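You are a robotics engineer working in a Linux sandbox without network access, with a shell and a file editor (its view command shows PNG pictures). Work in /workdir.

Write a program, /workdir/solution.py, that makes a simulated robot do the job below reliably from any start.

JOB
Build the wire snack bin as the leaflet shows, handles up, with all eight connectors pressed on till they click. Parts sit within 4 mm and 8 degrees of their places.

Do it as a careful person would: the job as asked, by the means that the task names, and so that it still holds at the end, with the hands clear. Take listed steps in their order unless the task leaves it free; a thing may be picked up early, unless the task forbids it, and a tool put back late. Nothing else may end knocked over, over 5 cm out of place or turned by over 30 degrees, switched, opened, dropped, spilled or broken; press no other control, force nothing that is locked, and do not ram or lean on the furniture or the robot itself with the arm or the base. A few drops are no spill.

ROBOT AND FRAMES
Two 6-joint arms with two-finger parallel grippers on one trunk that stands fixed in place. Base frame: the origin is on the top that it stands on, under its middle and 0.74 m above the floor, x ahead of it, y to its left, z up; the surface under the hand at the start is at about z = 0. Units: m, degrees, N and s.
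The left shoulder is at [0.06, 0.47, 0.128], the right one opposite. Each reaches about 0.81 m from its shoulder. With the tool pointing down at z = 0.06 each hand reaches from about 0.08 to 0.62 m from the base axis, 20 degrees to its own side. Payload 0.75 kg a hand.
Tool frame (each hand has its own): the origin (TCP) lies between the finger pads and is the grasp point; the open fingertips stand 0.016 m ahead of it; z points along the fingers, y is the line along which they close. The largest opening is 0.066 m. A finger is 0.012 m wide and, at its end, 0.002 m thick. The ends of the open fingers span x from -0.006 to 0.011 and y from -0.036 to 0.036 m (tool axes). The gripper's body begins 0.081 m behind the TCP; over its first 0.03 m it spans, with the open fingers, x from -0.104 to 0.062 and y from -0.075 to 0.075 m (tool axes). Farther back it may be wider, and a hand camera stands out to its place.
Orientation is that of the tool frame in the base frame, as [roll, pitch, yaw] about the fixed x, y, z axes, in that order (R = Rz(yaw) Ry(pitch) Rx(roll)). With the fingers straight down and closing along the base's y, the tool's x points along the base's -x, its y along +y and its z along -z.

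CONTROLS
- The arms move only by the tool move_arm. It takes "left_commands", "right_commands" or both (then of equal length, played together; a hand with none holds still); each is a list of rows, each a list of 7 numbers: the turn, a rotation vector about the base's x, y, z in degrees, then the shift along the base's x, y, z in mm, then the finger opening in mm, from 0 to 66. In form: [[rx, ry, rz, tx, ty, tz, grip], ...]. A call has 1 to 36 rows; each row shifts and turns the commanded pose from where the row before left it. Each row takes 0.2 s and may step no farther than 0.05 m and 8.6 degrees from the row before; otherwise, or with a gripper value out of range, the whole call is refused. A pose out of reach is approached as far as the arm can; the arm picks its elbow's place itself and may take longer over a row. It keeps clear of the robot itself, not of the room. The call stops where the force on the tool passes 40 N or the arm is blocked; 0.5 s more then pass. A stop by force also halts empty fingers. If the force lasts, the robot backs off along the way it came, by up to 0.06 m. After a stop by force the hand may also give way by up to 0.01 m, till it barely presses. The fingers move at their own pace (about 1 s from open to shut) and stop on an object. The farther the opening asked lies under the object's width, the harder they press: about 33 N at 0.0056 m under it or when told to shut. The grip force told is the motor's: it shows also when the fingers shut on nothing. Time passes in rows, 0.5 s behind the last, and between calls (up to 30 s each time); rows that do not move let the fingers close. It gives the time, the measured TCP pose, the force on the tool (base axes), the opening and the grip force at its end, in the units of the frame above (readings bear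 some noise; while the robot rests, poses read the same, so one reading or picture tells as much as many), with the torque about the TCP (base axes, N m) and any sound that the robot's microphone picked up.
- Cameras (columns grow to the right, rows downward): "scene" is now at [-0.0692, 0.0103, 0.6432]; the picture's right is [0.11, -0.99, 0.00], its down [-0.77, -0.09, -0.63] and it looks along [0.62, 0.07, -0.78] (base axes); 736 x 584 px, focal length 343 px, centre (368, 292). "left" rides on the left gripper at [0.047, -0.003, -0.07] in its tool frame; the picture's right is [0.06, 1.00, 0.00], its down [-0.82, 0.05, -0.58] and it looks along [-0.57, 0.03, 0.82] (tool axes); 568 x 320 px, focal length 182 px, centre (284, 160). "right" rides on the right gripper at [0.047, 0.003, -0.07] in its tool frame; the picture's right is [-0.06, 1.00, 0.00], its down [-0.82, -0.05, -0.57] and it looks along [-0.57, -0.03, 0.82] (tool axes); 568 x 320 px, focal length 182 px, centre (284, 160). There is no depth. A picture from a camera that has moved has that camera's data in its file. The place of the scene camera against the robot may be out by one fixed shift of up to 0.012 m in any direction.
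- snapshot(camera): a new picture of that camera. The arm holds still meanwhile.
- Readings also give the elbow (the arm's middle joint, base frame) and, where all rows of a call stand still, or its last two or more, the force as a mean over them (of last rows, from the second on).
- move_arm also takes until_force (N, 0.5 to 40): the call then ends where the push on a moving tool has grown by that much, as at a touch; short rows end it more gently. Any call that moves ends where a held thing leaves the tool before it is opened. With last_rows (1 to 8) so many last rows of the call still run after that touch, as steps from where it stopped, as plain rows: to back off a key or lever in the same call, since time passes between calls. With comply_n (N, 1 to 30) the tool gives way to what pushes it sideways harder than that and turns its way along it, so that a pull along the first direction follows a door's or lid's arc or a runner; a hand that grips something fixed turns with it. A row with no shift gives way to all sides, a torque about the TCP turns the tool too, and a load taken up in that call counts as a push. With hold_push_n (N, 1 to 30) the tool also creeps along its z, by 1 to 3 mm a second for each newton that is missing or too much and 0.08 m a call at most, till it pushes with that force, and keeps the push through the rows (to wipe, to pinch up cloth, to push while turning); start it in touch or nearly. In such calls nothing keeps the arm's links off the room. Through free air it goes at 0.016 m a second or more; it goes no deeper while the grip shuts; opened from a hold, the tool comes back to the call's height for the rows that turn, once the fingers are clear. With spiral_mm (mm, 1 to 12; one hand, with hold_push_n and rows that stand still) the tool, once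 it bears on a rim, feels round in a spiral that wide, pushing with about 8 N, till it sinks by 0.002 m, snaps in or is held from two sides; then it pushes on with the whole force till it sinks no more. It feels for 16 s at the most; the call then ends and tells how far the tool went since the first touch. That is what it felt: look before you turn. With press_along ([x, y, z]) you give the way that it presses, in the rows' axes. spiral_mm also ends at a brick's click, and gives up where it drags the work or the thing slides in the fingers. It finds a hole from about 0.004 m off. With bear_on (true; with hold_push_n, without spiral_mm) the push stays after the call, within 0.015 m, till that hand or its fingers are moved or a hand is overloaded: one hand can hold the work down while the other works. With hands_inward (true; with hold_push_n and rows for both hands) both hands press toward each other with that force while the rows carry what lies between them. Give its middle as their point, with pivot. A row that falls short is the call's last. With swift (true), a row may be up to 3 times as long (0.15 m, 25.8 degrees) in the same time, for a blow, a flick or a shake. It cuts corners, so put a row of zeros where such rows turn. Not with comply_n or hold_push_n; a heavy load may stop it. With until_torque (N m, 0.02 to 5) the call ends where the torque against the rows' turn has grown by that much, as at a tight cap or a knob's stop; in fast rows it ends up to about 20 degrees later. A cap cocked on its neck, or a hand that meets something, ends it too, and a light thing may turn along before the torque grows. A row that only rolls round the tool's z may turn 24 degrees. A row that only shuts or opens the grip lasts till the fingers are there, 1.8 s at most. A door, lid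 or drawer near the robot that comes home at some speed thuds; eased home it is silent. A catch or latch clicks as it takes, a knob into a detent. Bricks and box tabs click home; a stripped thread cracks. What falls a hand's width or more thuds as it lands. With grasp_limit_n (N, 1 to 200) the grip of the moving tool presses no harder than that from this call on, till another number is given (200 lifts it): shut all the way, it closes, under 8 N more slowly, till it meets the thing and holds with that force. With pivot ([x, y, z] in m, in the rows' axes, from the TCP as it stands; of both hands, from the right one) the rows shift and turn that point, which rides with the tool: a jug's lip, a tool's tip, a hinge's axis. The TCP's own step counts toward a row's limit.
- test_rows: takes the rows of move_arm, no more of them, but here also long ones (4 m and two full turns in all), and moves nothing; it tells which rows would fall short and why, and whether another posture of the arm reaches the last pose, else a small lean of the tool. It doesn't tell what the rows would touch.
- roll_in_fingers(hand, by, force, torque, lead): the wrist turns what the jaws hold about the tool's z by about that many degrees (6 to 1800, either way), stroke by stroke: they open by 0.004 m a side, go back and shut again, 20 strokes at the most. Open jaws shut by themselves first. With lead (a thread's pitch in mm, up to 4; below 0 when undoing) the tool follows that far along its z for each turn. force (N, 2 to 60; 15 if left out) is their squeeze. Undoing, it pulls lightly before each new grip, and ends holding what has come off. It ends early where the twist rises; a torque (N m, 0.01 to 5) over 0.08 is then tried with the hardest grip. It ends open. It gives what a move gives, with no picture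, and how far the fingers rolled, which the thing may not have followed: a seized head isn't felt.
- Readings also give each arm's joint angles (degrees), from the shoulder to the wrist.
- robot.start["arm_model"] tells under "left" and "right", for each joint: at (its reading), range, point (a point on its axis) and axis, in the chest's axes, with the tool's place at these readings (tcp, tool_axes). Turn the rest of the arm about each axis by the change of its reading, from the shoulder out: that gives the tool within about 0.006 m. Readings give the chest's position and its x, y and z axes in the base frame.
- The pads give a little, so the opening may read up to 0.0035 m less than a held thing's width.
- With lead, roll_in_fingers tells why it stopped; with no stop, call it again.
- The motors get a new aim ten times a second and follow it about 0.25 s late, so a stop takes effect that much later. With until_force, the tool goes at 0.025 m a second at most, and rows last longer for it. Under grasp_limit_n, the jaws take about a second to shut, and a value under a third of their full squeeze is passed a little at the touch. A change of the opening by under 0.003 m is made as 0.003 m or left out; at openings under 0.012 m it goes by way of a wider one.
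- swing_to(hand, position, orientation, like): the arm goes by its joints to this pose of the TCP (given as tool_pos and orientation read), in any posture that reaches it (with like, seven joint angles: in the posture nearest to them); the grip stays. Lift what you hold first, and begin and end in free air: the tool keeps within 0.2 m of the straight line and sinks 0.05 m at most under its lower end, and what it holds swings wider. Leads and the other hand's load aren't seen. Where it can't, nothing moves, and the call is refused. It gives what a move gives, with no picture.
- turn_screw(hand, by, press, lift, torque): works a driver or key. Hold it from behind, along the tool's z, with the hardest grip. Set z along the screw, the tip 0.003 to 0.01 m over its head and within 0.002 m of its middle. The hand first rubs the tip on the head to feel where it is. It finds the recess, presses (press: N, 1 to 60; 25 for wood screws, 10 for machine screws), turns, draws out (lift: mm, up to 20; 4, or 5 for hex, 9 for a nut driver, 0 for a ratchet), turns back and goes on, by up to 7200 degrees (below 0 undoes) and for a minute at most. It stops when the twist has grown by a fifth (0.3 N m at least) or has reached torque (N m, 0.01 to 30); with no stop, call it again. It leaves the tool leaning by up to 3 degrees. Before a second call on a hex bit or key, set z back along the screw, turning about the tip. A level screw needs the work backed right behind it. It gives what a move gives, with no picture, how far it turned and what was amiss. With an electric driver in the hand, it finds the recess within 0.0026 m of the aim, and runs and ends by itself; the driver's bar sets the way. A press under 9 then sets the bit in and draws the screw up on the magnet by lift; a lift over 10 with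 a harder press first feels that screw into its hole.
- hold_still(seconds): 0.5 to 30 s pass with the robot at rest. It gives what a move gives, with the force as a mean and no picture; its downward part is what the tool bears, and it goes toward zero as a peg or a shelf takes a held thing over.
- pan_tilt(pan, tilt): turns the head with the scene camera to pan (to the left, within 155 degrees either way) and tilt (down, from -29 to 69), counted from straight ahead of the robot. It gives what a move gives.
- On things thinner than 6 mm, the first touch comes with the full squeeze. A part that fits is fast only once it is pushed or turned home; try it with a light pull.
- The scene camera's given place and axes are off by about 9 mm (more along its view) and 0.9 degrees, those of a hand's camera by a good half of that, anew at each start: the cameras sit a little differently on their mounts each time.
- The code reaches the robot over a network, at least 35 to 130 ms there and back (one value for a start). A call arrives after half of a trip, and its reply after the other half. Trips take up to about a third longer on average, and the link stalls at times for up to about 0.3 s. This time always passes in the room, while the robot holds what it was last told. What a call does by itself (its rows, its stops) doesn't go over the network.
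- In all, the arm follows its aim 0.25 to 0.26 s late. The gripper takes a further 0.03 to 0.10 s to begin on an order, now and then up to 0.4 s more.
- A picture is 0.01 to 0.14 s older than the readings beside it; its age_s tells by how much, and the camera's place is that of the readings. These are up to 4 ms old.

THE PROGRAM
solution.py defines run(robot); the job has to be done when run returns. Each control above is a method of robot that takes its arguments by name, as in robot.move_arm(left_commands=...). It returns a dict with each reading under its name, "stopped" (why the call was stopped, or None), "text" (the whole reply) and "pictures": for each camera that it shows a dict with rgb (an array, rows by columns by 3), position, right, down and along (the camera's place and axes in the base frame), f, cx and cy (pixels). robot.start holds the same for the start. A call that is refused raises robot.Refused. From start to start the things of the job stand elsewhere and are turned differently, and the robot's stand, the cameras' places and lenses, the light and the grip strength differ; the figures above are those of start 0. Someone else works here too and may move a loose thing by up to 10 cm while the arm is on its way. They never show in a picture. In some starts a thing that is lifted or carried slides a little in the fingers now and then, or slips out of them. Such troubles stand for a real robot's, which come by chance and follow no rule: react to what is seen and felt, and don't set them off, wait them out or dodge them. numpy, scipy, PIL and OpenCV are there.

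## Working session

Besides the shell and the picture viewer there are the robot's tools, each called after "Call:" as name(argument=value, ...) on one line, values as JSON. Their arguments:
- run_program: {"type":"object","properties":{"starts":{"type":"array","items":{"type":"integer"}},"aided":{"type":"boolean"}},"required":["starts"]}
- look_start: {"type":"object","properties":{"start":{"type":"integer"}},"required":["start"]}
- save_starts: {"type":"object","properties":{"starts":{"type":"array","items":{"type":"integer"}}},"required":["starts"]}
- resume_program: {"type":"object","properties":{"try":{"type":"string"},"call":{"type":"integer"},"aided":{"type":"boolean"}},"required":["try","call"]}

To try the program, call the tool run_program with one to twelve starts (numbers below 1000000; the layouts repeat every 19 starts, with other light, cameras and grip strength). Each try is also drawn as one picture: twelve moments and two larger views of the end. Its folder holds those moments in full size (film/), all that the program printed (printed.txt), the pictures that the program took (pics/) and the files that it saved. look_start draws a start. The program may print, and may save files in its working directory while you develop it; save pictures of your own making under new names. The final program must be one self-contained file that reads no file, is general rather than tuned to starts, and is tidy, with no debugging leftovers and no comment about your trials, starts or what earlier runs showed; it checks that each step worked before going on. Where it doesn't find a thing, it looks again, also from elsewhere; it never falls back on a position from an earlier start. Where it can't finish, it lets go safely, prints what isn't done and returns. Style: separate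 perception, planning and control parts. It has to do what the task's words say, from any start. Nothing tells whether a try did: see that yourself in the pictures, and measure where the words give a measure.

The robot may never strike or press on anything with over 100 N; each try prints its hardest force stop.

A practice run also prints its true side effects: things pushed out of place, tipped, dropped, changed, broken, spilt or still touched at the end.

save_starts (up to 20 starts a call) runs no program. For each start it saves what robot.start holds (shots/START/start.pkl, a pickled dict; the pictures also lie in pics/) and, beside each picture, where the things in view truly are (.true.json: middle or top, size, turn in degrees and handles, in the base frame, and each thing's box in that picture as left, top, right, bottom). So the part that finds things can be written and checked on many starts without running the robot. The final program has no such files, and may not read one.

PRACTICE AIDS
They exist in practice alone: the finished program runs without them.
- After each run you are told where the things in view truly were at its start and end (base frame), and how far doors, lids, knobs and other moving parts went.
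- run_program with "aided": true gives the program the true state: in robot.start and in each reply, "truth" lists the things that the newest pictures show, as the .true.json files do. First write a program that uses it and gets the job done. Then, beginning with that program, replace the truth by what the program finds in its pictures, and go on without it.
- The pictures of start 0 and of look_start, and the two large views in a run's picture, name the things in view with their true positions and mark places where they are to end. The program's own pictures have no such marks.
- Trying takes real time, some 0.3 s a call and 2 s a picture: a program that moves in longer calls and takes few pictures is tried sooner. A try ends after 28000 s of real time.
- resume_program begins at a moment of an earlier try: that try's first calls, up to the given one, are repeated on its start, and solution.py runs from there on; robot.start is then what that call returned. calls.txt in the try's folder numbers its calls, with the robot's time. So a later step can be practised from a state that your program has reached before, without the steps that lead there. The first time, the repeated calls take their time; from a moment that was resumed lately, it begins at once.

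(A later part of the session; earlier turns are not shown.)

Call:
run_program(starts=[0,2,3,4,10,15], aided=true)

```text
start 0: the program ran to its end; ended at 821 s after 478 calls; force stops 0; side effects: none; picture: runs/011_start0/film.png
truly, at the start (base frame, m): wire floor panel middle [0.518, 0.068, 0.008], turned -168.0 degrees; long wire panel middle [0.519, -0.265, 0.073], turned 173.0 degrees; short wire panel middle [0.525, -0.217, 0.062], turned 173.0 degrees; long wire panel middle [0.53, -0.169, 0.073], turned 173.0 degrees; short wire panel middle [0.536, -0.122, 0.062], turned 173.0 degrees; foot connector middle [0.619, 0.372, 0.022], turned 92.0 degrees; top connector middle [0.323, 0.387, 0.015], turned -87.0 degrees; foot connector middle [0.615, 0.452, 0.022], turned 92.0 degrees; top connector middle [0.485, 0.43, 0.019], turned 70.0 degrees; foot connector middle [0.474, 0.362, 0.022], turned -59.0 degrees; top connector middle [0.334, 0.455, 0.015], turned 159.0 degrees; foot connector middle [0.546, 0.404, 0.022], turned 14.0 degrees; top connector middle [0.481, 0.473, 0.019], turned -105.0 degrees; wire bin leaflet middle [0.187, 0.121, 0.133], turned 94.0 degrees; panel tray middle [0.527, -0.196, 0.011], turned 83.0 degrees; connector tray middle [0.517, 0.408, 0.006], turned 92.0 degrees
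truly, at the end (base frame, m): wire floor panel middle [0.427, 0.183, 0.008], turned -176.0 degrees; long wire panel middle [0.519, -0.265, 0.073], turned 173.0 degrees; short wire panel middle [0.525, -0.217, 0.062], turned 173.0 degrees; long wire panel middle [0.53, -0.169, 0.073], turned 173.0 degrees; short wire panel middle [0.536, -0.122, 0.062], turned 173.0 degrees; foot connector middle [0.53, 0.265, 0.024], turned 93.0 degrees; top connector middle [0.323, 0.387, 0.015], turned -87.0 degrees; foot connector middle [0.311, 0.25, 0.025], turned -85.0 degrees; top connector middle [0.486, 0.43, 0.019], turned 70.0 degrees; foot connector middle [0.474, 0.362, 0.022], turned -59.0 degrees; top connector middle [0.334, 0.455, 0.015], turned 159.0 degrees; foot connector middle [0.577, 0.353, 0.022], turned -86.0 degrees; top connector middle [0.482, 0.473, 0.019], turned -105.0 degrees; connector tray middle [0.518, 0.408, 0.006], turned 92.0 degrees
Setback: no place to look from
Setback: no place to look from
Setback: no place to look from
Setback: no place to look from
Setback: no place to look from
Setback: no place to look from
Setback: no place to look from
Setback: no place to look from
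Setback: no place to look from
Setback: no place to look from
Not done: a foot connector is not fitted; a foot connector is not fitted; a long panel is not fitted; a long panel is not fitted; a short panel is not fitted; a short panel is not fitted; a top connector is not fitted; a top connector is not fitted; a top connector is not fitted; a top connector is not fitted
calls 478 pics 113 wall 1072 cpu 58

start 2: the program ran to its end; ended at 1901 s after 1097 calls; force stops 0; side effects: none; picture: runs/011_start2/film.png
truly, at the start (base frame, m): wire floor panel middle [0.483, 0.066, 0.008], turned 174.0 degrees; long wire panel middle [0.476, -0.3, 0.073], turned 161.0 degrees; short wire panel middle [0.491, -0.255, 0.062], turned 161.0 degrees; long wire panel middle [0.506, -0.209, 0.073], turned 161.0 degrees; short wire panel middle [0.521, -0.164, 0.062], turned 161.0 degrees; foot connector middle [0.602, 0.451, 0.022], turned -53.0 degrees; top connector middle [0.485, 0.367, 0.019], turned 135.0 degrees; foot connector middle [0.56, 0.357, 0.022], turned -2.0 degrees; top connector middle [0.49, 0.467, 0.019], turned -84.0 degrees; foot connector middle [0.329, 0.371, 0.018], turned -67.0 degrees; top connector middle [0.409, 0.345, 0.019], turned 90.0 degrees; foot connector middle [0.543, 0.425, 0.022], turned 90.0 degrees; top connector middle [0.324, 0.443, 0.015], turned 53.0 degrees; wire bin leaflet middle [0.194, 0.048, 0.133], turned 91.0 degrees; panel tray middle [0.498, -0.234, 0.011], turned 71.0 degrees; connector tray middle [0.51, 0.385, 0.006], turned 90.0 degrees
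truly, at the end (base frame, m): wire floor panel middle [0.394, 0.145, 0.008], turned 96.0 degrees; long wire panel middle [0.32, 0.136, 0.089], turned -84.0 degrees; short wire panel middle [0.487, -0.261, 0.061], turned 162.0 degrees; long wire panel middle [0.468, 0.152, 0.089], turned -84.0 degrees; short wire panel middle [0.383, 0.254, 0.078], turned -174.0 degrees; foot connector middle [0.308, 0.247, 0.024], turned 95.0 degrees; top connector middle [0.485, 0.367, 0.019], turned 135.0 degrees; foot connector middle [0.479, 0.043, 0.024], turned -85.0 degrees; top connector middle [0.49, 0.467, 0.019], turned -84.0 degrees; foot connector middle [0.457, 0.262, 0.024], turned 94.0 degrees; top connector middle [0.409, 0.345, 0.019], turned 90.0 degrees; foot connector middle [0.33, 0.028, 0.024], turned 94.0 degrees; top connector middle [0.324, 0.443, 0.015], turned 53.0 degrees; connector tray middle [0.51, 0.385, 0.006], turned 90.0 degrees; panel tray middle [0.497, -0.235, 0.011], turned 72.0 degrees
Setback: no place to look from
Setback: no place to look from
Setback: no place to look from
Setback: no place to look from
Setback: no place to look from
Setback: no place to look from
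Setback: no place to look from
Setback: no place to look from
Setback: no place to look from
Setback: no place to look from
Not done: a short panel is not fitted; a top connector is not fitted; a top connector is not fitted; a top connector is not fitted; a top connector is not fitted
calls 1097 pics 251 wall 2764 cpu 106

start 3: the program ran to its end; ended at 12 s after 3 calls; force stops 0; side effects: none; picture: runs/011_start3/film.png
truly, at the start (base frame, m): wire floor panel middle [0.534, 0.12, 0.008], turned -8.0 degrees; long wire panel middle [0.522, -0.233, 0.073], turned 165.0 degrees; short wire panel middle [0.534, -0.187, 0.062], turned 165.0 degrees; long wire panel middle [0.547, -0.14, 0.073], turned 165.0 degrees; short wire panel middle [0.559, -0.094, 0.062], turned 165.0 degrees; foot connector middle [0.596, 0.393, 0.022], turned -113.0 degrees; top connector middle [0.526, 0.395, 0.019], turned 90.0 degrees; foot connector middle [0.655, 0.495, 0.022], turned 125.0 degrees; top connector middle [0.377, 0.487, 0.015], turned 83.0 degrees; foot connector middle [0.392, 0.403, 0.018], turned -79.0 degrees; top connector middle [0.459, 0.395, 0.019], turned 90.0 degrees; foot connector middle [0.474, 0.486, 0.022], turned -135.0 degrees; top connector middle [0.535, 0.446, 0.019], turned -3.0 degrees; wire bin leaflet middle [0.232, 0.025, 0.133], turned 85.0 degrees; panel tray middle [0.54, -0.166, 0.011], turned 75.0 degrees
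truly, at the end (base frame, m): wire floor panel middle [0.534, 0.12, 0.008], turned -8.0 degrees; long wire panel middle [0.522, -0.233, 0.073], turned 165.0 degrees; short wire panel middle [0.534, -0.187, 0.062], turned 165.0 degrees; long wire panel middle [0.547, -0.14, 0.073], turned 165.0 degrees; short wire panel middle [0.559, -0.094, 0.062], turned 165.0 degrees; foot connector middle [0.596, 0.393, 0.022], turned -113.0 degrees; top connector middle [0.526, 0.395, 0.019], turned 90.0 degrees; foot connector middle [0.655, 0.495, 0.022], turned 125.0 degrees; top connector middle [0.377, 0.487, 0.015], turned 83.0 degrees; foot connector middle [0.392, 0.403, 0.018], turned -79.0 degrees; top connector middle [0.459, 0.395, 0.019], turned 90.0 degrees; foot connector middle [0.474, 0.486, 0.022], turned -135.0 degrees; top connector middle [0.535, 0.446, 0.019], turned -3.0 degrees; connector tray middle [0.56, 0.435, 0.006], turned 90.0 degrees
Stopped: no place to look from
Not done: a foot connector is not fitted; a foot connector is not fitted; a foot connector is not fitted; a foot connector is not fitted; a long panel is not fitted; a long panel is not fitted; a short panel is not fitted; a short panel is not fitted; a top connector is not fitted; a top connector is not fitted; a top connector is not fitted; a top connector is not fitted
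calls 3 pics 1 wall 11 cpu 0

start 4: the program ran to its end; ended at 927 s after 541 calls; force stops 0; side effects: none; picture: runs/011_start4/film.png
truly, at the start (base frame, m): wire floor panel middle [0.55, 0.001, 0.008], turned -106.0 degrees; long wire panel middle [0.561, -0.368, 0.073], turned -173.0 degrees; short wire panel middle [0.555, -0.321, 0.062], turned -173.0 degrees; long wire panel middle [0.55, -0.273, 0.073], turned -173.0 degrees; short wire panel middle [0.544, -0.226, 0.062], turned -173.0 degrees; foot connector middle [0.597, 0.302, 0.022], turned -99.0 degrees; top connector middle [0.377, 0.344, 0.015], turned 92.0 degrees; foot connector middle [0.672, 0.363, 0.022], turned 38.0 degrees; top connector middle [0.528, 0.368, 0.019], turned 76.0 degrees; foot connector middle [0.531, 0.268, 0.022], turned -178.0 degrees; top connector middle [0.471, 0.251, 0.019], turned 90.0 degrees; foot connector middle [0.616, 0.368, 0.022], turned -179.0 degrees; top connector middle [0.46, 0.359, 0.019], turned 81.0 degrees; panel tray middle [0.553, -0.3, 0.011], turned 97.0 degrees
truly, at the end (base frame, m): wire floor panel middle [0.491, 0.077, 0.008], turned -177.0 degrees; long wire panel middle [0.495, 0.001, 0.089], turned 2.0 degrees; short wire panel middle [0.382, 0.071, 0.078], turned -87.0 degrees; long wire panel middle [0.488, 0.154, 0.09], turned 3.0 degrees; short wire panel middle [0.544, -0.226, 0.062], turned -173.0 degrees; foot connector middle [0.377, 0.147, 0.024], turned 92.0 degrees; top connector middle [0.377, 0.344, 0.015], turned 92.0 degrees; foot connector middle [0.604, 0.007, 0.024], turned 3.0 degrees; top connector middle [0.528, 0.368, 0.019], turned 76.0 degrees; foot connector middle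 [0.597, 0.157, 0.025], turned 91.0 degrees; top connector middle [0.471, 0.251, 0.019], turned 90.0 degrees; foot connector middle [0.384, -0.003, 0.024], turned 94.0 degrees; top connector middle [0.46, 0.359, 0.019], turned 81.0 degrees; panel tray middle [0.553, -0.3, 0.011], turned 97.0 degrees; connector tray middle [0.572, 0.292, 0.006], turned 90.0 degrees
Setback: no grips suit the short panel
Setback: no grips suit the short panel
Setback: no grips suit the short panel
Setback: no grips suit the short panel
Setback: no grips suit the short panel
Setback: no grips suit the short panel
Setback: no grips suit the short panel
Setback: no grips suit the short panel
Setback: no grips suit the short panel
Setback: no grips suit the short panel
Not done: a short panel is not fitted; a top connector is not fitted; a top connector is not fitted; a top connector is not fitted; a top connector is not fitted
calls 541 pics 156 wall 1237 cpu 72

start 10: the program ran to its end; ended at 1117 s after 550 calls; force stops 1, the hardest at 50 N; side effects: none; picture: runs/011_start10/film.png
truly, at the start (base frame, m): wire floor panel middle [0.608, -0.029, 0.008], turned 96.0 degrees; long wire panel middle [0.515, -0.396, 0.073], turned 156.0 degrees; short wire panel middle [0.534, -0.352, 0.062], turned 156.0 degrees; long wire panel middle [0.553, -0.308, 0.073], turned 156.0 degrees; short wire panel middle [0.572, -0.264, 0.062], turned 156.0 degrees; foot connector middle [0.39, 0.287, 0.018], turned -71.0 degrees; top connector middle [0.527, 0.277, 0.019], turned -74.0 degrees; foot connector middle [0.656, 0.359, 0.022], turned -4.0 degrees; top connector middle [0.519, 0.372, 0.019], turned 87.0 degrees; foot connector middle [0.633, 0.269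, 0.022], turned 2.0 degrees; top connector middle [0.578, 0.369, 0.019], turned -153.0 degrees; foot connector middle [0.375, 0.388, 0.018], turned -166.0 degrees; top connector middle [0.468, 0.339, 0.019], turned 88.0 degrees; connector tray middle [0.567, 0.295, 0.006], turned 88.0 degrees; wire bin leaflet middle [0.213, -0.093, 0.133], turned 75.0 degrees; panel tray middle [0.543, -0.332, 0.011], turned 66.0 degrees
truly, at the end (base frame, m): wire floor panel middle [0.503, 0.085, 0.008], turned -2.0 degrees; long wire panel middle [0.501, 0.094, 0.024], turned 0.0 degrees; short wire panel middle [0.534, -0.352, 0.062], turned 156.0 degrees; long wire panel middle [0.505, 0.162, 0.09], turned -2.0 degrees; short wire panel middle [0.572, -0.264, 0.062], turned 156.0 degrees; foot connector middle [0.615, 0.157, 0.024], turned 176.0 degrees; top connector middle [0.527, 0.277, 0.019], turned -74.0 degrees; foot connector middle [0.61, 0.007, 0.024], turned -92.0 degrees; top connector middle [0.519, 0.372, 0.019], turned 87.0 degrees; foot connector middle [0.395, 0.164, 0.025], turned 88.0 degrees; top connector middle [0.578, 0.369, 0.019], turned -153.0 degrees; foot connector middle [0.39, 0.014, 0.024], turned 179.0 degrees; top connector middle [0.468, 0.339, 0.019], turned 88.0 degrees; panel tray middle [0.543, -0.333, 0.011], turned 66.0 degrees; connector tray middle [0.567, 0.295, 0.006], turned 88.0 degrees
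Setback: the long panel does not stand in the feet
Setback: the floor panel is not to be seen
Setback: the floor panel is not to be seen
Setback: no long panel is to be seen
Setback: no long panel is to be seen
Setback: the floor panel is not to be seen
Setback: the floor panel is not to be seen
Setback: the floor panel is not to be seen
Setback: the floor panel is not to be seen
Setback: the floor panel is not to be seen
Not done: a long panel is not fitted; a short panel is not fitted; a short panel is not fitted; a top connector is not fitted; a top connector is not fitted; a top connector is not fitted; a top connector is not fitted
calls 550 pics 176 wall 1425 cpu 133

start 15: the program ran to its end; ended at 1541 s after 1027 calls; force stops 1, the hardest at 45 N; side effects: none; picture: runs/011_start15/film.png
truly, at the start (base frame, m): wire floor panel middle [0.489, 0.092, 0.008], turned 124.0 degrees; long wire panel middle [0.473, -0.289, 0.073], turned 166.0 degrees; short wire panel middle [0.484, -0.243, 0.062], turned 166.0 degrees; long wire panel middle [0.496, -0.196, 0.073], turned 166.0 degrees; short wire panel middle [0.508, -0.15, 0.062], turned 166.0 degrees; foot connector middle [0.61, 0.345, 0.022], turned 90.0 degrees; top connector middle [0.476, 0.345, 0.019], turned 90.0 degrees; foot connector middle [0.618, 0.462, 0.022], turned 154.0 degrees; top connector middle [0.485, 0.442, 0.019], turned -15.0 degrees; foot connector middle [0.543, 0.345, 0.022], turned 90.0 degrees; top connector middle [0.35, 0.381, 0.015], turned 94.0 degrees; foot connector middle [0.543, 0.425, 0.022], turned 90.0 degrees; top connector middle [0.421, 0.404, 0.019], turned 114.0 degrees; wire bin leaflet middle [0.183, 0.14, 0.133], turned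 83.0 degrees; connector tray middle [0.51, 0.385, 0.006], turned 90.0 degrees; panel tray middle [0.489, -0.222, 0.011], turned 76.0 degrees
truly, at the end (base frame, m): wire floor panel middle [0.435, 0.168, 0.008], turned -180.0 degrees; long wire panel middle [0.435, 0.242, 0.089], turned 0.0 degrees; short wire panel middle [0.325, 0.167, 0.078], turned 90.0 degrees; long wire panel middle [0.436, 0.093, 0.089], turned 0.0 degrees; short wire panel middle [0.545, 0.167, 0.078], turned -90.0 degrees; foot connector middle [0.545, 0.093, 0.024], turned 91.0 degrees; top connector middle [0.463, 0.343, 0.019], turned 1.0 degrees; foot connector middle [0.325, 0.093, 0.024], turned -1.0 degrees; top connector middle [0.325, 0.242, 0.127], turned 89.0 degrees; foot connector middle [0.545, 0.243, 0.024], turned 0.0 degrees; top connector middle [0.545, 0.242, 0.127], turned 180.0 degrees; foot connector middle [0.325, 0.243, 0.024], turned 91.0 degrees; top connector middle [0.419, 0.402, 0.019], turned -156.0 degrees; connector tray middle [0.51, 0.385, 0.006], turned 90.0 degrees; panel tray middle [0.489, -0.222, 0.011], turned 76.0 degrees; wire bin leaflet middle [0.183, 0.14, 0.133], turned 83.0 degrees
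Setback: no place to look from
Setback: no place to look from
Setback: no place to look from
Setback: no place to look from
Setback: no place to look from
Setback: no place to look from
Setback: no place to look from
Setback: no place to look from
Setback: no place to look from
Setback: no place to look from
Not done: a top connector is not fitted; a top connector is not fitted
calls 1027 pics 191 wall 2235 cpu 82
```

```bash
cd /workdir && awk '{if($2>m)m=$2}END{print "max mem",m}' /tmp/mon.txt; for s in 0 2 3 4 10 15; do echo == $s; grep -n -E 'TROUBLE|BIN|  ! ' runs/011_start$s/trace.txt | cut -c1-200 | awk '!/TROUBLE/ || c++<4' | head -24; done
```

```text
max mem 963
== 0
68:   ! 67 heard: snap
73:   BIN [-0.4 -2.6  3.6] f[-111 75 25 y1 t3]
82:   BIN [ 0.  -2.8  3.7] f[-111 75 25 y1 t4]
84:   BIN [ 0.  -2.8  3.7] f[-111 75 25 y1 t4]
107:   ! 109 heard: snap
112:   BIN [ 0.  -2.7  3.7] f[-111 75 25 y1 t3] f[108 75 24 y-1 t3]
124:   TROUBLE in find_floor no place to look from
125:   TROUBLE in line_up no place to look from
126:   TROUBLE in bring_in no place to look from
127:   TROUBLE in fit_connector no place to look from
128:   BIN [ 0.  -2.7  3.7] f[-111 -74 63 y0 t2] f[-111 75 25 y1 t3] f[108 75 24 y-1 t3]
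167:   BIN [-0.1 -2.5  3.4] f[-110 -76 67 y1 t1] f[-111 75 25 y1 t3] f[108 75 24 y-1 t3]
206:   BIN [-0.1 -2.6  3.5] f[-111 75 25 y1 t3] f[-112 -73 63 y0 t2] f[108 75 24 y-1 t3]
243:   BIN [-0.1 -2.6  3.5] f[-111 -73 62 y0 t2] f[-111 75 25 y1 t3] f[108 75 24 y-1 t3]
280:   BIN [-0.1 -2.6  3.5] f[-111 -73 63 y1 t2] f[-111 75 25 y1 t3] f[108 75 24 y-1 t3]
318:   BIN [-0.1 -2.6  3.5] f[-111 -74 63 y-1 t1] f[-111 75 25 y1 t3] f[108 75 24 y-1 t3]
358:   BIN [-0.1 -2.6  3.6] f[-111 -73 63 y1 t2] f[-111 75 25 y1 t3] f[108 75 24 y-1 t3]
398:   BIN [-0.1 -2.6  3.6] f[-111 -72 64 y0 t2] f[-111 75 25 y1 t3] f[108 75 24 y-1 t3]
435:   BIN [-0.1 -2.6  3.6] f[-109 -74 65 y1 t1] f[-111 75 25 y1 t3] f[108 75 24 y-1 t3]
472:   BIN [-0.1 -2.6  3.6] f[-110 -72 65 y0 t2] f[-111 75 25 y1 t3] f[108 75 24 y-1 t3]
== 2
71:   ! 70 heard: snap
76:   BIN [-0.  -7.6  1.2] f[-109 76 24 y-1 t1]
85:   BIN [ 0.1 -3.  -0.2] f[-109 76 24 y-3 t0]
87:   BIN [ 0.1 -3.  -0.2] f[-109 76 24 y-3 t0]
111:   ! 114 heard: snap
116:   BIN [-1.  -3.9 -0.4] f[-110 -76 24 y0 t3] f[-111 74 24 y-2 t0]
141:   ! 140 heard: snap
146:   BIN [-1.  -3.3 -0.1] f[-110 -76 25 y-1 t3] f[-110 75 24 y-2 t0] f[111 -74 24 y-2 t1]
176:   ! 171 heard: snap
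181:   BIN [-1.7 -5.1  0.5] f[-109 -77 25 y-1 t2] f[-110 74 24 y-2 t0] f[110 75 24 y-1 t1] f[111 -75 24 y-2 t1]
302:   BIN [-0.3 -3.8 -1.1] f[-110 -75 25 y-1 t2] f[-110 76 24 y-3 t0] f[110 -75 24 y-2 t0] f[110 75 24 y-1 t0] l[-0 75 89 y0 t0]
333:   BIN [-0.3 -2.6 -1. ] f[-110 75 24 y-3 t0] f[-111 -76 24 y-1 t1] f[110 -76 24 y-2 t1] f[110 74 24 y-1 t0] l[-0 74 89 y0 t0] l[1 -75 89 y0 t1]
368:   BIN [-0.3 -1.9 -0.9] f[-110 -75 24 y-1 t0] f[-110 75 24 y-2 t0] f[110 -76 24 y-2 t0] f[110 74 24 y-1 t0] l[1 -75 89 y0 t0] l[1 74 89 y0 t0] s[-110 0 78 y0 t0]
386:   TROUBLE in find_floor no place to look from
387:   TROUBLE in line_up no place to look from
388:   TROUBLE in bring_in no place to look from
389:   TROUBLE in fit_panel no place to look from
390:   BIN [-0.3 -1.9 -0.9] f[-110 -75 24 y-1 t0] f[-110 75 24 y-2 t0] f[110 -76 24 y-2 t0] f[110 74 24 y-1 t0] l[1 -75 89 y0 t0] l[1 74 89 y0 t0] s[-110 0 78 y0 t0] s[133 -1 119 y0 t1]
444:   BIN [-0.4 -2.4 -1. ] f[-110 -75 24 y-1 t0] f[-110 75 24 y-2 t0] f[110 -76 24 y-2 t0] f[110 74 24 y-1 t0] l[1 -75 89 y0 t0] l[1 74 89 y0 t0] s[-110 0 78 y0 t0] s[133 -1 121 y0 t1]
496:   BIN [-0.4 -2.3 -1.1] f[-110 -75 24 y-1 t0] f[-110 75 24 y-2 t0] f[110 -76 24 y-2 t0] f[110 74 24 y-1 t0] l[1 -75 89 y0 t0] l[1 74 89 y0 t0] s[-110 0 78 y0 t0] s[131 -1 122 y0 t2]
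550:   BIN [-0.4 -2.2 -1.1] f[-110 -75 24 y-1 t0] f[-110 75 24 y-2 t0] f[110 -76 24 y-2 t0] f[110 74 24 y-1 t0] l[1 -75 89 y0 t0] l[1 74 89 y0 t0] s[-110 0 78 y0 t0] s[134 0 120 y0 t1]
601:   BIN [-0.3 -2.3 -1.1] f[-110 -75 24 y-1 t0] f[-110 75 24 y-2 t0] f[110 -76 24 y-2 t0] f[110 74 24 y-1 t0] l[1 -75 89 y0 t0] l[1 74 89 y0 t0] s[-110 0 78 y0 t0] s[132 0 121 y0 t2]
652:   BIN [-0.3 -2.3 -1. ] f[-110 -75 24 y-1 t0] f[-110 75 24 y-2 t0] f[110 -76 24 y-2 t0] f[110 74 24 y-1 t0] l[1 -75 89 y0 t0] l[1 74 89 y0 t0] s[-110 0 78 y0 t0] s[133 -1 122 y0 t2]
708:   BIN [-0.3 -2.3 -1. ] f[-110 -75 24 y-1 t0] f[-110 75 24 y-2 t0] f[110 -76 24 y-2 t0] f[110 74 24 y-1 t0] l[1 -75 89 y0 t0] l[1 74 89 y0 t0] s[-110 0 78 y0 t0] s[132 0 120 y0 t2]
== 3
6:   TROUBLE in calibrate no place to look from
7:   TROUBLE in survey no place to look from
== 4
67:   ! 67 heard: snap
72:   BIN [1.8 4.  5.8] f[110 76 25 y-1 t4]
81:   BIN [ 0.7 -0.   2.8] f[111 75 25 y-2 t3]
83:   BIN [ 0.7 -0.   2.8] f[111 75 25 y-2 t3]
103:   ! 105 heard: snap
108:   BIN [ 0.7 -0.2  3. ] f[-111 76 24 y-1 t2] f[110 75 25 y-2 t3]
132:   ! 130 heard: snap
137:   BIN [0.5 0.6 2.5] f[-110 -74 24 y1 t2] f[-111 76 24 y-1 t2] f[110 75 25 y-2 t2]
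171:   ! 165 heard: snap
176:   BIN [ 2.6 -5.6  1.8] f[-110 75 24 y-1 t1] f[-111 -74 24 y1 t1] f[109 -76 24 y0 t1] f[110 74 25 y-2 t2]
210:   BIN [0.6 0.6 3.1] f[-110 75 24 y-1 t1] f[-111 -74 24 y1 t1] f[109 -76 24 y0 t1] f[110 74 25 y-2 t0] l[1 77 90 y0 t2]
243:   BIN [0.6 0.1 2.7] f[-110 76 24 y-1 t1] f[-111 -74 24 y1 t1] f[109 -76 24 y0 t0] f[110 74 25 y-2 t0] l[-2 -74 89 y-1 t1] l[1 77 90 y0 t2]
329:   BIN [0.7 0.4 2.8] f[-110 76 24 y-1 t0] f[-111 -74 24 y1 t1] f[109 -76 24 y0 t0] f[110 74 25 y-2 t0] l[0 -76 89 y-1 t0] l[1 77 90 y0 t2] s[-109 -0 78 y0 t1]
334:   TROUBLE in fetch_panel no grips suit the short panel
335:   TROUBLE in fit_panel no grips suit the short panel
336:   BIN [0.7 0.4 2.8] f[-110 76 24 y-1 t0] f[-111 -74 24 y1 t1] f[109 -76 24 y0 t0] f[110 74 25 y-2 t0] l[0 -76 89 y-1 t0] l[1 77 90 y0 t2] s[-109 -0 78 y0 t1]
353:   BIN [0.7 0.4 3.2] f[-110 76 24 y-1 t0] f[-111 -74 24 y1 t1] f[109 -76 24 y0 t0] f[110 74 25 y-2 t0] l[0 -76 89 y-1 t0] l[1 77 90 y0 t2] s[-109 -0 78 y0 t1]
356:   TROUBLE in fetch_panel no grips suit the short panel
357:   TROUBLE in fit_panel no grips suit the short panel
358:   BIN [0.7 0.4 3.2] f[-110 76 24 y-1 t0] f[-111 -74 24 y1 t1] f[109 -76 24 y0 t0] f[110 74 25 y-2 t0] l[0 -76 89 y-1 t0] l[1 77 90 y0 t2] s[-109 -0 78 y0 t1]
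375:   BIN [0.7 0.4 3.3] f[-110 76 24 y-1 t0] f[-111 -74 24 y1 t1] f[109 -76 24 y0 t0] f[110 74 25 y-2 t0] l[0 -76 89 y-1 t0] l[1 77 90 y0 t2] s[-109 -0 78 y0 t1]
380:   BIN [0.7 0.4 3.3] f[-110 76 24 y-1 t0] f[-111 -74 24 y1 t1] f[109 -76 24 y0 t0] f[110 74 25 y-2 t0] l[0 -76 89 y-1 t0] l[1 77 90 y0 t2] s[-109 -0 78 y0 t1]
398:   BIN [0.7 0.4 3.3] f[-110 76 24 y-1 t0] f[-111 -74 24 y1 t1] f[109 -76 24 y0 t0] f[110 74 25 y-2 t0] l[0 -76 89 y-1 t0] l[1 77 90 y0 t2] s[-109 -0 78 y0 t1]
403:   BIN [0.7 0.4 3.3] f[-110 76 24 y-1 t0] f[-111 -74 24 y1 t1] f[109 -76 24 y0 t0] f[110 74 25 y-2 t0] l[0 -76 89 y-1 t0] l[1 77 90 y0 t2] s[-109 -0 78 y0 t1]
== 10
63:   ! 62 heard: snap
68:   BIN [-0.5 -1.3 -1.8] f[-110 -75 24 y1 t0]
77:   BIN [-0.4 -0.3 -1.5] f[-109 -75 24 y-2 t0]
84:   BIN [-0.7 -0.3 -2. ] f[-110 -76 24 y-2 t0]
86:   BIN [-0.7 -0.3 -2. ] f[-110 -76 24 y-2 t0]
114:   ! 123 stopped in row 2 (left hand): the force on the tool passed its limit at 50 N (the readings are from after the stop); the commanded pose is now the measured one
122:   ! 134 heard: snap
127:   BIN [-1.7 -0.9 -0.2] f[-110 -74 24 y-3 t0] f[110 74 24 y0 t0]
156:   ! 164 heard: snap
161:   BIN [-0.1 -0.2 -1.9] f[-110 -74 24 y-3 t0] f[110 -77 25 y0 t4] f[110 74 24 y0 t0]
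194:   ! 198 heard: snap
199:   BIN [-0.  -1.4 -1.4] f[-109 -76 24 y-2 t0] f[-110 74 24 y0 t0] f[110 75 24 y1 t0] f[111 -75 25 y0 t3]
232:   BIN [-0.6  0.4 -2.7] f[-109 -76 24 y-2 t0] f[-110 74 24 y0 t0] f[110 75 24 y1 t0] f[111 -75 25 y0 t3] l[1 -77 90 y0 t1]
265:   TROUBLE in fit_panel the long panel does not stand in the feet
266:   BIN [-0.5  0.4 -2.4] f[-109 -76 24 y-2 t0] f[-110 74 24 y0 t0] f[110 75 24 y1 t0] f[111 -75 25 y0 t3] l[1 -77 90 y0 t1] l[2 -9 24 y2 t101]
285:   TROUBLE in find_floor the floor panel is not to be seen
304:   TROUBLE in find_floor the floor panel is not to be seen
326:   TROUBLE in fetch_panel no long panel is to be seen
328:   BIN [-0.5  0.1 -2.1] f[-109 -76 24 y-2 t0] f[-110 74 24 y0 t0] f[110 75 24 y1 t0] f[111 -75 25 y0 t3] l[1 -77 90 y0 t1] l[2 -9 24 y2 t101]
352:   BIN [-0.5  0.  -2. ] f[-109 -76 24 y-2 t0] f[-110 74 24 y0 t0] f[110 75 24 y1 t0] f[111 -75 25 y0 t3] l[1 -77 90 y0 t1] l[2 -9 24 y2 t101]
== 15
64:   ! 65 heard: snap
69:   BIN [-0.1  2.  -1.6] f[-110 75 24 y-1 t2]
78:   BIN [-0.2  2.5 -2.1] f[-111 76 24 y1 t2]
85:   BIN [-0.4  2.9 -1.2] f[-111 75 25 y2 t2]
87:   BIN [-0.4  2.9 -1.2] f[-111 75 25 y2 t2]
119:   ! 130 heard: snap | stopped in row 3 (left hand): the force on the tool passed its limit at 45 N (the readings are from after the stop); the commanded pose is now the measured one
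122:   BIN [-0.3  2.9 -2.3] f[-111 75 25 y2 t2] f[110 75 24 y0 t0]
157:   ! 164 heard: snap
162:   BIN [-0.3  3.1 -6.9] f[-110 76 25 y1 t1] f[-111 -75 24 y-2 t1] f[110 74 24 y-1 t1]
192:   ! 195 heard: snap
197:   BIN [ 0.1  3.  -1.5] f[-110 76 25 y1 t1] f[-111 -75 24 y-2 t1] f[109 -76 24 y0 t0] f[110 74 24 y-1 t0]
298:   BIN [-0.4  3.4 -1. ] f[-110 -76 24 y-2 t0] f[-110 74 24 y1 t0] f[110 -75 24 y1 t0] f[110 75 24 y0 t1] l[-0 74 89 y0 t0]
372:   BIN [ 0.1  3.1 -1.4] f[-110 -74 24 y-2 t0] f[-110 76 24 y1 t0] f[110 -75 24 y0 t0] f[110 75 24 y0 t0] l[0 -74 89 y0 t0] l[1 75 89 y0 t0]
428:   BIN [ 0.   3.4 -1.8] f[-110 76 24 y1 t1] f[-111 -74 24 y-2 t1] f[109 -75 24 y0 t0] f[110 75 24 y0 t0] l[0 -75 89 y0 t0] l[0 75 89 y0 t0] s[-109 2 78 y0 t1]
465:   BIN [ 0.1  2.2 -1.6] f[-110 -74 24 y-2 t1] f[-110 76 24 y1 t1] f[109 -75 24 y1 t0] f[110 75 24 y0 t0] l[-1 75 89 y0 t1] l[0 -75 89 y0 t0] s[-110 1 78 y0 t0] s[109 1 78 y0 t0]
516:   ! 574 heard: snap
521:   BIN [ 0.1  2.2 -0.7] f[-110 -75 24 y-1 t0] f[-110 75 24 y1 t0] f[110 -75 24 y1 t0] f[110 75 24 y0 t0] l[0 74 89 y0 t1] l[1 -76 89 y0 t0] s[-109 0 78 y0 t0] s[110 -1 78 y0 t0] t[110 74 127 y0 t0
552:   ! 606 heard: snap
557:   BIN [-0.2  3.  -0.5] f[-110 -75 24 y-1 t0] f[-110 75 24 y1 t0] f[110 -75 24 y1 t0] f[110 75 24 y0 t0] l[0 74 89 y0 t0] l[1 -75 89 y0 t0] s[-110 -1 78 y0 t0] s[110 -1 78 y0 t0] t[-110 74 127 y-1
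570:   TROUBLE in find_floor no place to look from
571:   TROUBLE in line_up no place to look from
572:   TROUBLE in bring_in no place to look from
573:   TROUBLE in fit_connector no place to look from
574:   BIN [-0.2  3.  -0.5] f[-110 -75 24 y-1 t0] f[-110 75 24 y1 t0] f[110 -75 24 y1 t0] f[110 75 24 y0 t0] l[0 74 89 y0 t0] l[1 -75 89 y0 t0] s[-110 -1 78 y0 t0] s[110 -1 78 y0 t0] t[-105 -77 158 y1
```

```bash
cd /workdir && for s in 0 2 4; do echo == $s; awk '/ sink left/{n++} n==1{print} /let_go/{if(n==1){getline; print; exit}}' runs/011_start$s/trace.txt | cut -c1-120; done; echo == 10; sed -n 88,127p runs/011_start10/trace.txt | cut -c1-130
```

```text
== 0
53 sink left wall 130 cpu 10
      54 [ 0.17  0.18 -0.32 -0.54 -0.13 21.92] F [ 4.8 -3.8  0.4] w 34.4
      55 [-0.03 -0.15 -0.2  -0.29 -0.32 17.62] F [ 4.7 -3.7 -0.6] w 34.4
      56 [-0.05 -0.3   0.16 -0.26 -0.27 15.23] F [ 4.2 -3.9 -0.7] w 34.4
      57 [-0.15 -0.48  0.2  -0.76  0.41  9.99] F [ 4.6 -3.4 -0.4] w 34.4
      58 [-0.35 -0.75  0.2  -0.48  0.22  8.22] F [ 3.6 -2.9  1.9] w 34.4
      59 [-0.72 -1.15  0.4  -0.73  0.23  7.62] F [ 2.3 -2.5  1.5] w 34.4
      60 [-0.86 -1.39  0.53 -0.76  0.19  6.73] F [ 1.7 -0.5  5.4] w 34.4
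      61 [-1.05 -1.76  0.69 -0.7  -0.08  5.79] F [-0.6  0.1  6.9] w 34.4
61 press left wall 144 cpu 10
      62 [-0.88 -1.67  0.31 -0.14  0.09  6.66] F [-4.6  3.4 -1.9] w 34.4
      63 [-0.26 -0.53 -0.11 -0.11  0.02  5.72] F [-3.8  1.6  3.6] w 34.4
      64 [-0.24 -0.38 -0.08 -0.35  0.12  5.19] F [-1.2  1.6  9. ] w 34.4
      65 [-0.1  -0.11 -0.1  -0.23  0.3   4.26] F [-0.8 -0.5 13.9] w 34.4
      66 [-0.05  0.28  1.36 -0.11  0.11  3.87] F [ 1.1 -0.4 18.5] w 34.4
   ! 67 heard: snap
      67 [ 0.01  0.44 -0.38 -0.38  0.3   0.92] F [ 1.3 -2.5 19.7] w 34.4
      68 [ 0.09  0.43 -0.57 -0.5   0.24  0.74] F [ 4.7 -3.6 22.7] w 34.4
      69 [-1.16 -1.72  0.31  0.62  0.16  0.34] F [ 4.7 -2.7  2.4] w 34.4
69 let_go left wall 154 cpu 10
   BIN [-0.4 -2.6  3.6] f[-111 75 25 y1 t3]
== 2
53 sink left wall 145 cpu 10
      54 [ 0.64  0.   -0.07  0.29 -0.85 21.99] F [ 3.9 -4.4 -0.2] w 34.9
      55 [ 0.08 -0.56 -0.38  0.37 -0.93 17.5 ] F [ 4.7 -4.3  0.1] w 34.9
      56 [ 0.22 -0.66 -0.47  0.12  0.34 16.06] F [ 4.3 -3.2 -1. ] w 34.9
      57 [ 0.04 -0.89 -0.22 -0.16  0.32 12.09] F [ 4.9 -3.7 -0.8] w 34.9
      58 [-0.15 -1.23  0.02  0.11 -0.04  8.9 ] F [ 4.6 -3.2  1.1] w 34.9
      59 [-0.45 -1.6   0.1   0.13  0.16  8.2 ] F [ 3.8 -3.3  1.9] w 34.9
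      60 [-0.48 -1.66  0.11  0.29  0.05  8.12] F [ 3.5 -3.   1.1] w 34.9
      61 [-0.59 -1.82  0.15  0.18  0.15  8.11] F [ 4.3 -2.8  3.2] w 34.9
      62 [-0.64 -1.86  0.17  0.29 -0.03  8.02] F [ 4.1 -2.4  2.8] w 34.9
      63 [-0.63 -1.86  0.17  0.18  0.09  7.99] F [ 3.8 -3.4  1.6] w 34.9
      64 [-0.77 -1.97  0.02  0.17  0.09  7.41] F [ 2.7 -2.7  5.4] w 34.9
      65 [-0.97 -2.26  0.09  0.35 -0.03  6.75] F [ 4.  -1.6  6.2] w 34.9
65 press left wall 164 cpu 10
      66 [-0.42 -1.44 -0.25 -2.78  2.26  6.58] F [-2.5  3.4 -0.3] w 34.9
      67 [ 0.05 -0.32 -0.23 -2.82  2.09  6.02] F [-4.9  4.9  6.2] w 34.9
      68 [ 0.25  0.22 -0.07 -2.75  2.07  4.98] F [-6.1  6.6 11.5] w 34.9
      69 [ 0.32  0.59  0.2  -2.44  2.39  3.97] F [-7.5  8.6 18.6] w 34.9
   ! 70 heard: snap
      70 [ 0.82  0.66  1.39 -2.25  2.48  0.02] F [-5.8  7.3 18.4] w 34.9
      71 [ 0.67  0.67  1.26 -2.17  2.21 -0.18] F [-7.2  8.4 21.2] w 34.9
      72 [-0.33 -1.33  0.48 -1.88  2.28 -0.2 ] F [ 3.4 -0.4  1.9] w 34.9
72 let_go left wall 174 cpu 10
   BIN [-0.  -7.6  1.2] f[-109 76 24 y-1 t1]
== 4
52 sink left wall 134 cpu 9
      53 [ 0.09 -0.38  0.05  0.63  0.44 21.97] F [ 1.5 -1.2  1.5] w 34.7
      54 [ 0.16  0.24  0.04 -0.6   0.21 16.09] F [-1.3  1.3  0.9] w 34.7
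      55 [ 0.08  0.28  0.06 -0.32 -0.24 14.35] F [-0.8  0.4  0.6] w 34.7
      56 [-0.38 -0.18  0.04  0.5  -0.03  9.36] F [-0.2 -1.5  1.6] w 34.7
      57 [-0.34 -0.13  0.04  0.75 -0.19  8.23] F [-1.9  0.7  2.5] w 34.7
      58 [-0.26 -0.04  0.05  0.9  -0.19  6.83] F [-3.4  2.2  6.2] w 34.7
      59 [-0.18 -0.03 -0.29  0.86 -0.27  5.71] F [-3.8  3.7  8.4] w 34.7
59 press left wall 144 cpu 9
      60 [-0.24 -0.1   0.03  0.71 -0.14  4.56] F [-0.4  0.4 12.1] w 34.7
      61 [-0.29 -0.1  -0.07  0.82 -0.18  4.36] F [ 3.3 -2.2 14.4] w 34.7
      62 [-0.14 -0.14 -0.08  0.68  0.32  3.84] F [ 5.7 -5.2 17.9] w 34.7
      63 [ 0.    0.07 -0.07 -0.83  0.72  1.1 ] F [ 9.6 -8.1 25.4] w 34.7
      64 [ 0.4  -0.2   0.98 -1.08  1.31  1.17] F [ 7.1 -6.  21.6] w 34.7
      65 [ 0.03  0.18 -0.27 -0.95  1.41  0.6 ] F [11.3 -8.4 26.6] w 34.7
      66 [-0.02  0.26 -0.41 -1.12  1.62  0.4 ] F [10.4 -7.8 31.8] w 34.7
   ! 67 heard: snap
      67 [ 0.46 -0.23  2.75 -1.65  1.56 -0.18] F [ 8.5 -5.  25.5] w 34.7
      68 [ 0.19  0.21  1.63 -1.82  1.86 -0.51] F [ 5.1 -3.  31. ] w 34.7
      69 [-0.22  0.64  0.5  -1.47  1.49 -0.63] F [-6.   4.9  7.7] w 34.7
69 let_go left wall 161 cpu 9
   BIN [1.8 4.  5.8] f[110 76 25 y-1 t4]
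== 10
96 fetch_connector foot connector wall 233 cpu 17
   98 sight_connector left#26 True [-0.05  0.09  1.34 -0.6  -0.18  0.24]
98 take left wall 240 cpu 17
103 lift left wall 246 cpu 17
104 bring_in 0 wall 248 cpu 17
104 line_up 0 wall 248 cpu 17
   106 sight_floor left#27 True [ 0.04 -0.31  0.14] cost 69 n 4
   106 sight_held_connector left#27 True [ 0.42 -0.74  0.4  -0.25  0.19  0.82]
106 sink left wall 254 cpu 18
      107 [-0.35 -0.22 -0.11  1.64 -1.04 23.5 ] F [0.6 0.1 1.2] w 34.8
      108 [ 0.08  0.11 -0.1   0.65 -0.01 17.96] F [-0.7 -0.3  1.8] w 34.8
      109 [ 0.13  0.11  0.31 -0.26  1.31 12.53] F [ 1.2 -1.2  0.8] w 34.8
      110 [ 0.29  0.12  0.07 -0.32  1.35  9.07] F [-0.4  0.1  0.8] w 34.8
      111 [ 0.17 -0.07 -0.07  0.06  0.37  7.5 ] F [-0.7  2.3  4.3] w 34.8
      112 [ 0.01 -0.23  0.07  0.55 -0.41  6.62] F [-1.1  2.4  6.4] w 34.8
      113 [-0.19 -0.36  0.2   0.61 -1.05  4.99] F [-1.5  4.1 10.7] w 34.8
113 press left wall 265 cpu 18
      114 [-0.22 -0.44  0.13  0.65 -1.26  4.15] F [-1.1  2.5 14.1] w 34.8
      115 [-0.22 -0.43  0.12  0.56 -1.29  4.02] F [ 1.6 -0.8 14.4] w 34.8
      116 [-0.23 -0.6  -0.55  0.37 -1.21  3.35] F [ 6.4 -6.5 16.6] w 34.8
      117 [-0.11 -0.27  0.05  0.35 -0.5   2.38] F [ 7.  -8.1 19. ] w 34.8
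      118 [ 0.13 -0.03  1.02 -0.07  0.19  1.47] F [  9.1 -10.7  24.9] w 34.8
      119 [ 0.04  0.07  0.01 -0.2   0.76  0.89] F [  9.1 -11.5  21.8] w 34.8
      120 [-0.13  0.23 -0.53 -0.23  1.08  0.66] F [ 10.1 -12.   26.9] w 34.8
      121 [ 1.04  1.03  3.89 -1.99  5.72 -7.25] F [  9.6 -10.9  32.2] w 34.8
      122 [  0.95   0.72  -2.95  -1.94   8.12 -10.32] F [ 5.8 -2.7 27. ] w 34.1
   ! 123 stopped in row 2 (left hand): the force on the tool passed its limit at 50 N (the readings are from after the stop); the 
      123 [ 1.62  0.34 -1.68 -2.53  9.48 -9.09] F [-3.1  3.2 -1.2] w 34.0
123 let_go left wall 282 cpu 18
   126 sight_connector left#28 False [0. 0. 0. 0. 0. 0.]
126 take left wall 288 cpu 18
131 press left wall 294 cpu 18
      132 [ 1.42  0.59 -0.25 -1.96  8.29 -9.27] F [-3.6  6.5  9.2] w 34.3
      133 [  0.85   0.16   0.1   -0.74   5.51 -10.12] F [-3.6  9.9 17.6] w 34.3
   ! 134 heard: snap
      134 [  0.52   0.23   0.4   -0.49   4.71 -11.54] F [-3.5  8.8 21.2] w 34.3
      135 [  0.58   0.3    0.33  -0.39   4.42 -11.51] F [-7.3 16.5 21.8] w 34.3
      136 [  1.37   0.44  -0.97  -1.91   7.2  -10.98] F [-0.2  0.5  2.3] w 34.3
136 let_go left wall 302 cpu 18
   BIN [-1.7 -0.9 -0.2] f[-110 -74 24 y-3 t0] f[110 74 24 y0 t0]
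```

```bash
cd /workdir && sed -n 233,266p runs/011_start10/trace.txt | cut -c1-130; echo; sed -n 182,302p runs/011_start2/trace.txt | grep -v '^      ' | cut -c1-130
```

```text
247 next_seat wall 551 cpu 23
checkpoint  247
248 fit_panel long panel 0 wall 555 cpu 23
248 fetch_panel long panel wall 555 cpu 23
   252 sight_panel True [-0.41  0.06 -0.02 -0.12  0.3  -0.  ]
252 take right wall 564 cpu 24
257 lift right wall 569 cpu 24
258 hand_over right wall 573 cpu 24
   260 sight_held_panel True [-0.12  0.26  0.24  0.42 -0.14  0.73]
261 take left wall 591 cpu 24
266 let_go right wall 602 cpu 24
   271 sight_held_panel True [-3.83  3.53  1.84 14.    8.16  4.34]
271 bring_in 0 wall 616 cpu 24
271 line_up 0 wall 616 cpu 24
   275 sight_floor right#48 True [-0.06 -0.01 -0.29] cost 74 n 8
   275 sight_floor left#49 False [0. 0. 0.] cost 74 n 8
   275 sight_held_panel True [-0.46 -2.6   0.62 -8.45  1.78  0.17]
275 sink left wall 632 cpu 25
      276 [ 0.71 -0.02  0.07  0.11  3.83 29.11] F [ 1.4 -1.3  1.6] w 3.1
      277 [ 0.27  0.35  0.   -1.3   1.68 25.94] F [ 0.4 -0.2 -0.1] w 3.1
      278 [ 0.3   0.48  0.01 -1.61  1.78 24.87] F [-1.6  3.7 -1.8] w 3.1
      279 [-0.22  0.21 -0.14  1.04 -0.48 24.6 ] F [ 0.8 -0.6 -0.2] w 3.1
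      280 [-0.23  0.37 -0.13  0.52 -0.75 20.06] F [ 1.7 -1.5  1.1] w 3.1
      281 [-0.22  0.62  0.11 -0.62 -0.25 15.9 ] F [ 1.3 -1.8  0.1] w 3.1
      282 [-0.2   0.68 -0.16 -0.7  -0.55 10.83] F [ 1.2 -3.   6.3] w 3.1
282 press left wall 642 cpu 25
      283 [-0.1   0.25  0.14  0.15  0.1  10.31] F [ 2.5 -4.  10.1] w 3.1
      284 [-0.05  0.03  0.15  0.59  1.27 10.18] F [ 4.1 -4.  12.7] w 3.1
      285 [-0.12  0.76  0.14 -1.49  1.22 11.23] F [-4.2  5.8 -3.2] w 3.1
285 let_go left wall 648 cpu 25
   289 sight_wall False [0. 0. 0. 0. 0. 0.]
   291 sight_wall False [0. 0. 0. 0. 0. 0.]
   TROUBLE in fit_panel the long panel does not stand in the feet
   BIN [-0.5  0.4 -2.4] f[-109 -76 24 y-2 t0] f[-110 74 24 y0 t0] f[110 75 24 y1 t0] f[111 -75 25 y0 t3] l[1 -77 90 y0 t1] l[2 -9 

175 next_seat wall 410 cpu 19
checkpoint  175
176 fit_panel long panel 0 wall 415 cpu 19
176 fetch_panel long panel wall 415 cpu 19
   180 sight_panel True [-0.26  0.08 -0.11  0.14  0.63 -0.01]
180 take right wall 424 cpu 19
185 lift right wall 429 cpu 19
186 hand_over right wall 432 cpu 19
   188 sight_held_panel True [-0.06 -0.11  0.26 -0.82  0.52  0.47]
189 take left wall 452 cpu 20
194 let_go right wall 463 cpu 20
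   199 sight_held_panel True [ 0.28  0.1  -0.11 -1.42 -1.61  1.45]
199 bring_in 0 wall 475 cpu 20
199 line_up 0 wall 475 cpu 20
   203 sight_floor right#37 True [-0.94 -2.14  1.03] cost 64 n 6
   203 sight_floor left#38 False [0. 0. 0.] cost 64 n 6
   203 sight_held_panel True [ 0.96 -0.28 -0.71  0.63  0.34 -0.56]
203 sink left wall 485 cpu 21
217 let_go left wall 510 cpu 21
   221 sight_wall True [ 2.52  0.49  0.6  -3.49  3.55 -2.65]
221 take left wall 516 cpu 21
226 lift left wall 522 cpu 21
227 bring_in 0 wall 524 cpu 21
227 line_up 0 wall 524 cpu 21
   231 sight_floor right#41 True [ 0.24 -0.01 -0.02] cost 64 n 7
   231 sight_floor left#42 False [0. 0. 0.] cost 64 n 7
   231 sight_held_panel True [-1.71  0.77 -0.09  1.23  4.41  1.07]
231 sink left wall 530 cpu 22
236 lift left wall 538 cpu 22
237 line_up 0 wall 542 cpu 22
   241 sight_floor right#43 True [-0.07  0.22  0.87] cost 66 n 8
   241 sight_floor left#44 False [0. 0. 0.] cost 66 n 8
   241 sight_held_panel True [ 0.8   2.1   0.46  8.01 -0.27 -4.18]
241 sink left wall 550 cpu 23
252 lift left wall 571 cpu 23
253 line_up 0 wall 573 cpu 23
   257 sight_floor right#45 True [ 0.09 -0.78 -0.42] cost 69 n 9
   257 sight_floor left#46 False [0. 0. 0.] cost 69 n 9
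   257 sight_held_panel True [-1.06  6.9  -0.13 19.59  2.8  -2.28]
   261 sight_floor right#47 True [-0.    0.23 -0.16] cost 73 n 9
   261 sight_floor left#48 False [0. 0. 0.] cost 73 n 9
   261 sight_held_panel True [ -1.15  -3.82  -0.3  -16.97  -0.29   2.83]
   265 sight_floor right#49 True [-0.01  0.05 -0.08] cost 73 n 9
   265 sight_floor left#50 False [0. 0. 0.] cost 73 n 9
   265 sight_held_panel True [-1.24  0.68 -0.48 -3.91  1.19  1.49]
265 sink left wall 603 cpu 25
275 press left wall 623 cpu 25
278 let_go left wall 629 cpu 25
   282 sight_wall False [0. 0. 0. 0. 0. 0.]
   284 sight_wall True [-2.4  -7.7  -2.67 -0.56 -5.8   3.36]
284 take left wall 636 cpu 26
289 lift left wall 642 cpu 26
290 bring_in 0 wall 646 cpu 26
290 line_up 0 wall 646 cpu 26
   294 sight_floor right#54 True [ 0.32 -4.8   8.63] cost 74 n 10
   294 sight_floor left#55 False [0. 0. 0.] cost 74 n 10
   294 sight_held_panel True [ -0.17   1.12   0.06 -11.06   0.58  -3.  ]
   298 sight_floor right#56 True [-0.01  0.    0.74] cost 85 n 10
   298 sight_floor left#57 False [0. 0. 0.] cost 85 n 10
   298 sight_held_panel True [-0.18 -0.74  0.67 -0.01  0.38  2.12]
298 sink left wall 662 cpu 28
310 let_go left wall 693 cpu 28
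   314 sight_wall True [ 0.54  0.09  0.09  0.78 -0.44  3.78]
   BIN [-0.3 -3.8 -1.1] f[-110 -75 25 y-1 t2] f[-110 76 24 y-3 t0] f[110 -75 24 y-2 t0] f[110 75 24 y-1 t0] l[-0 75 89 y0 t0]
```

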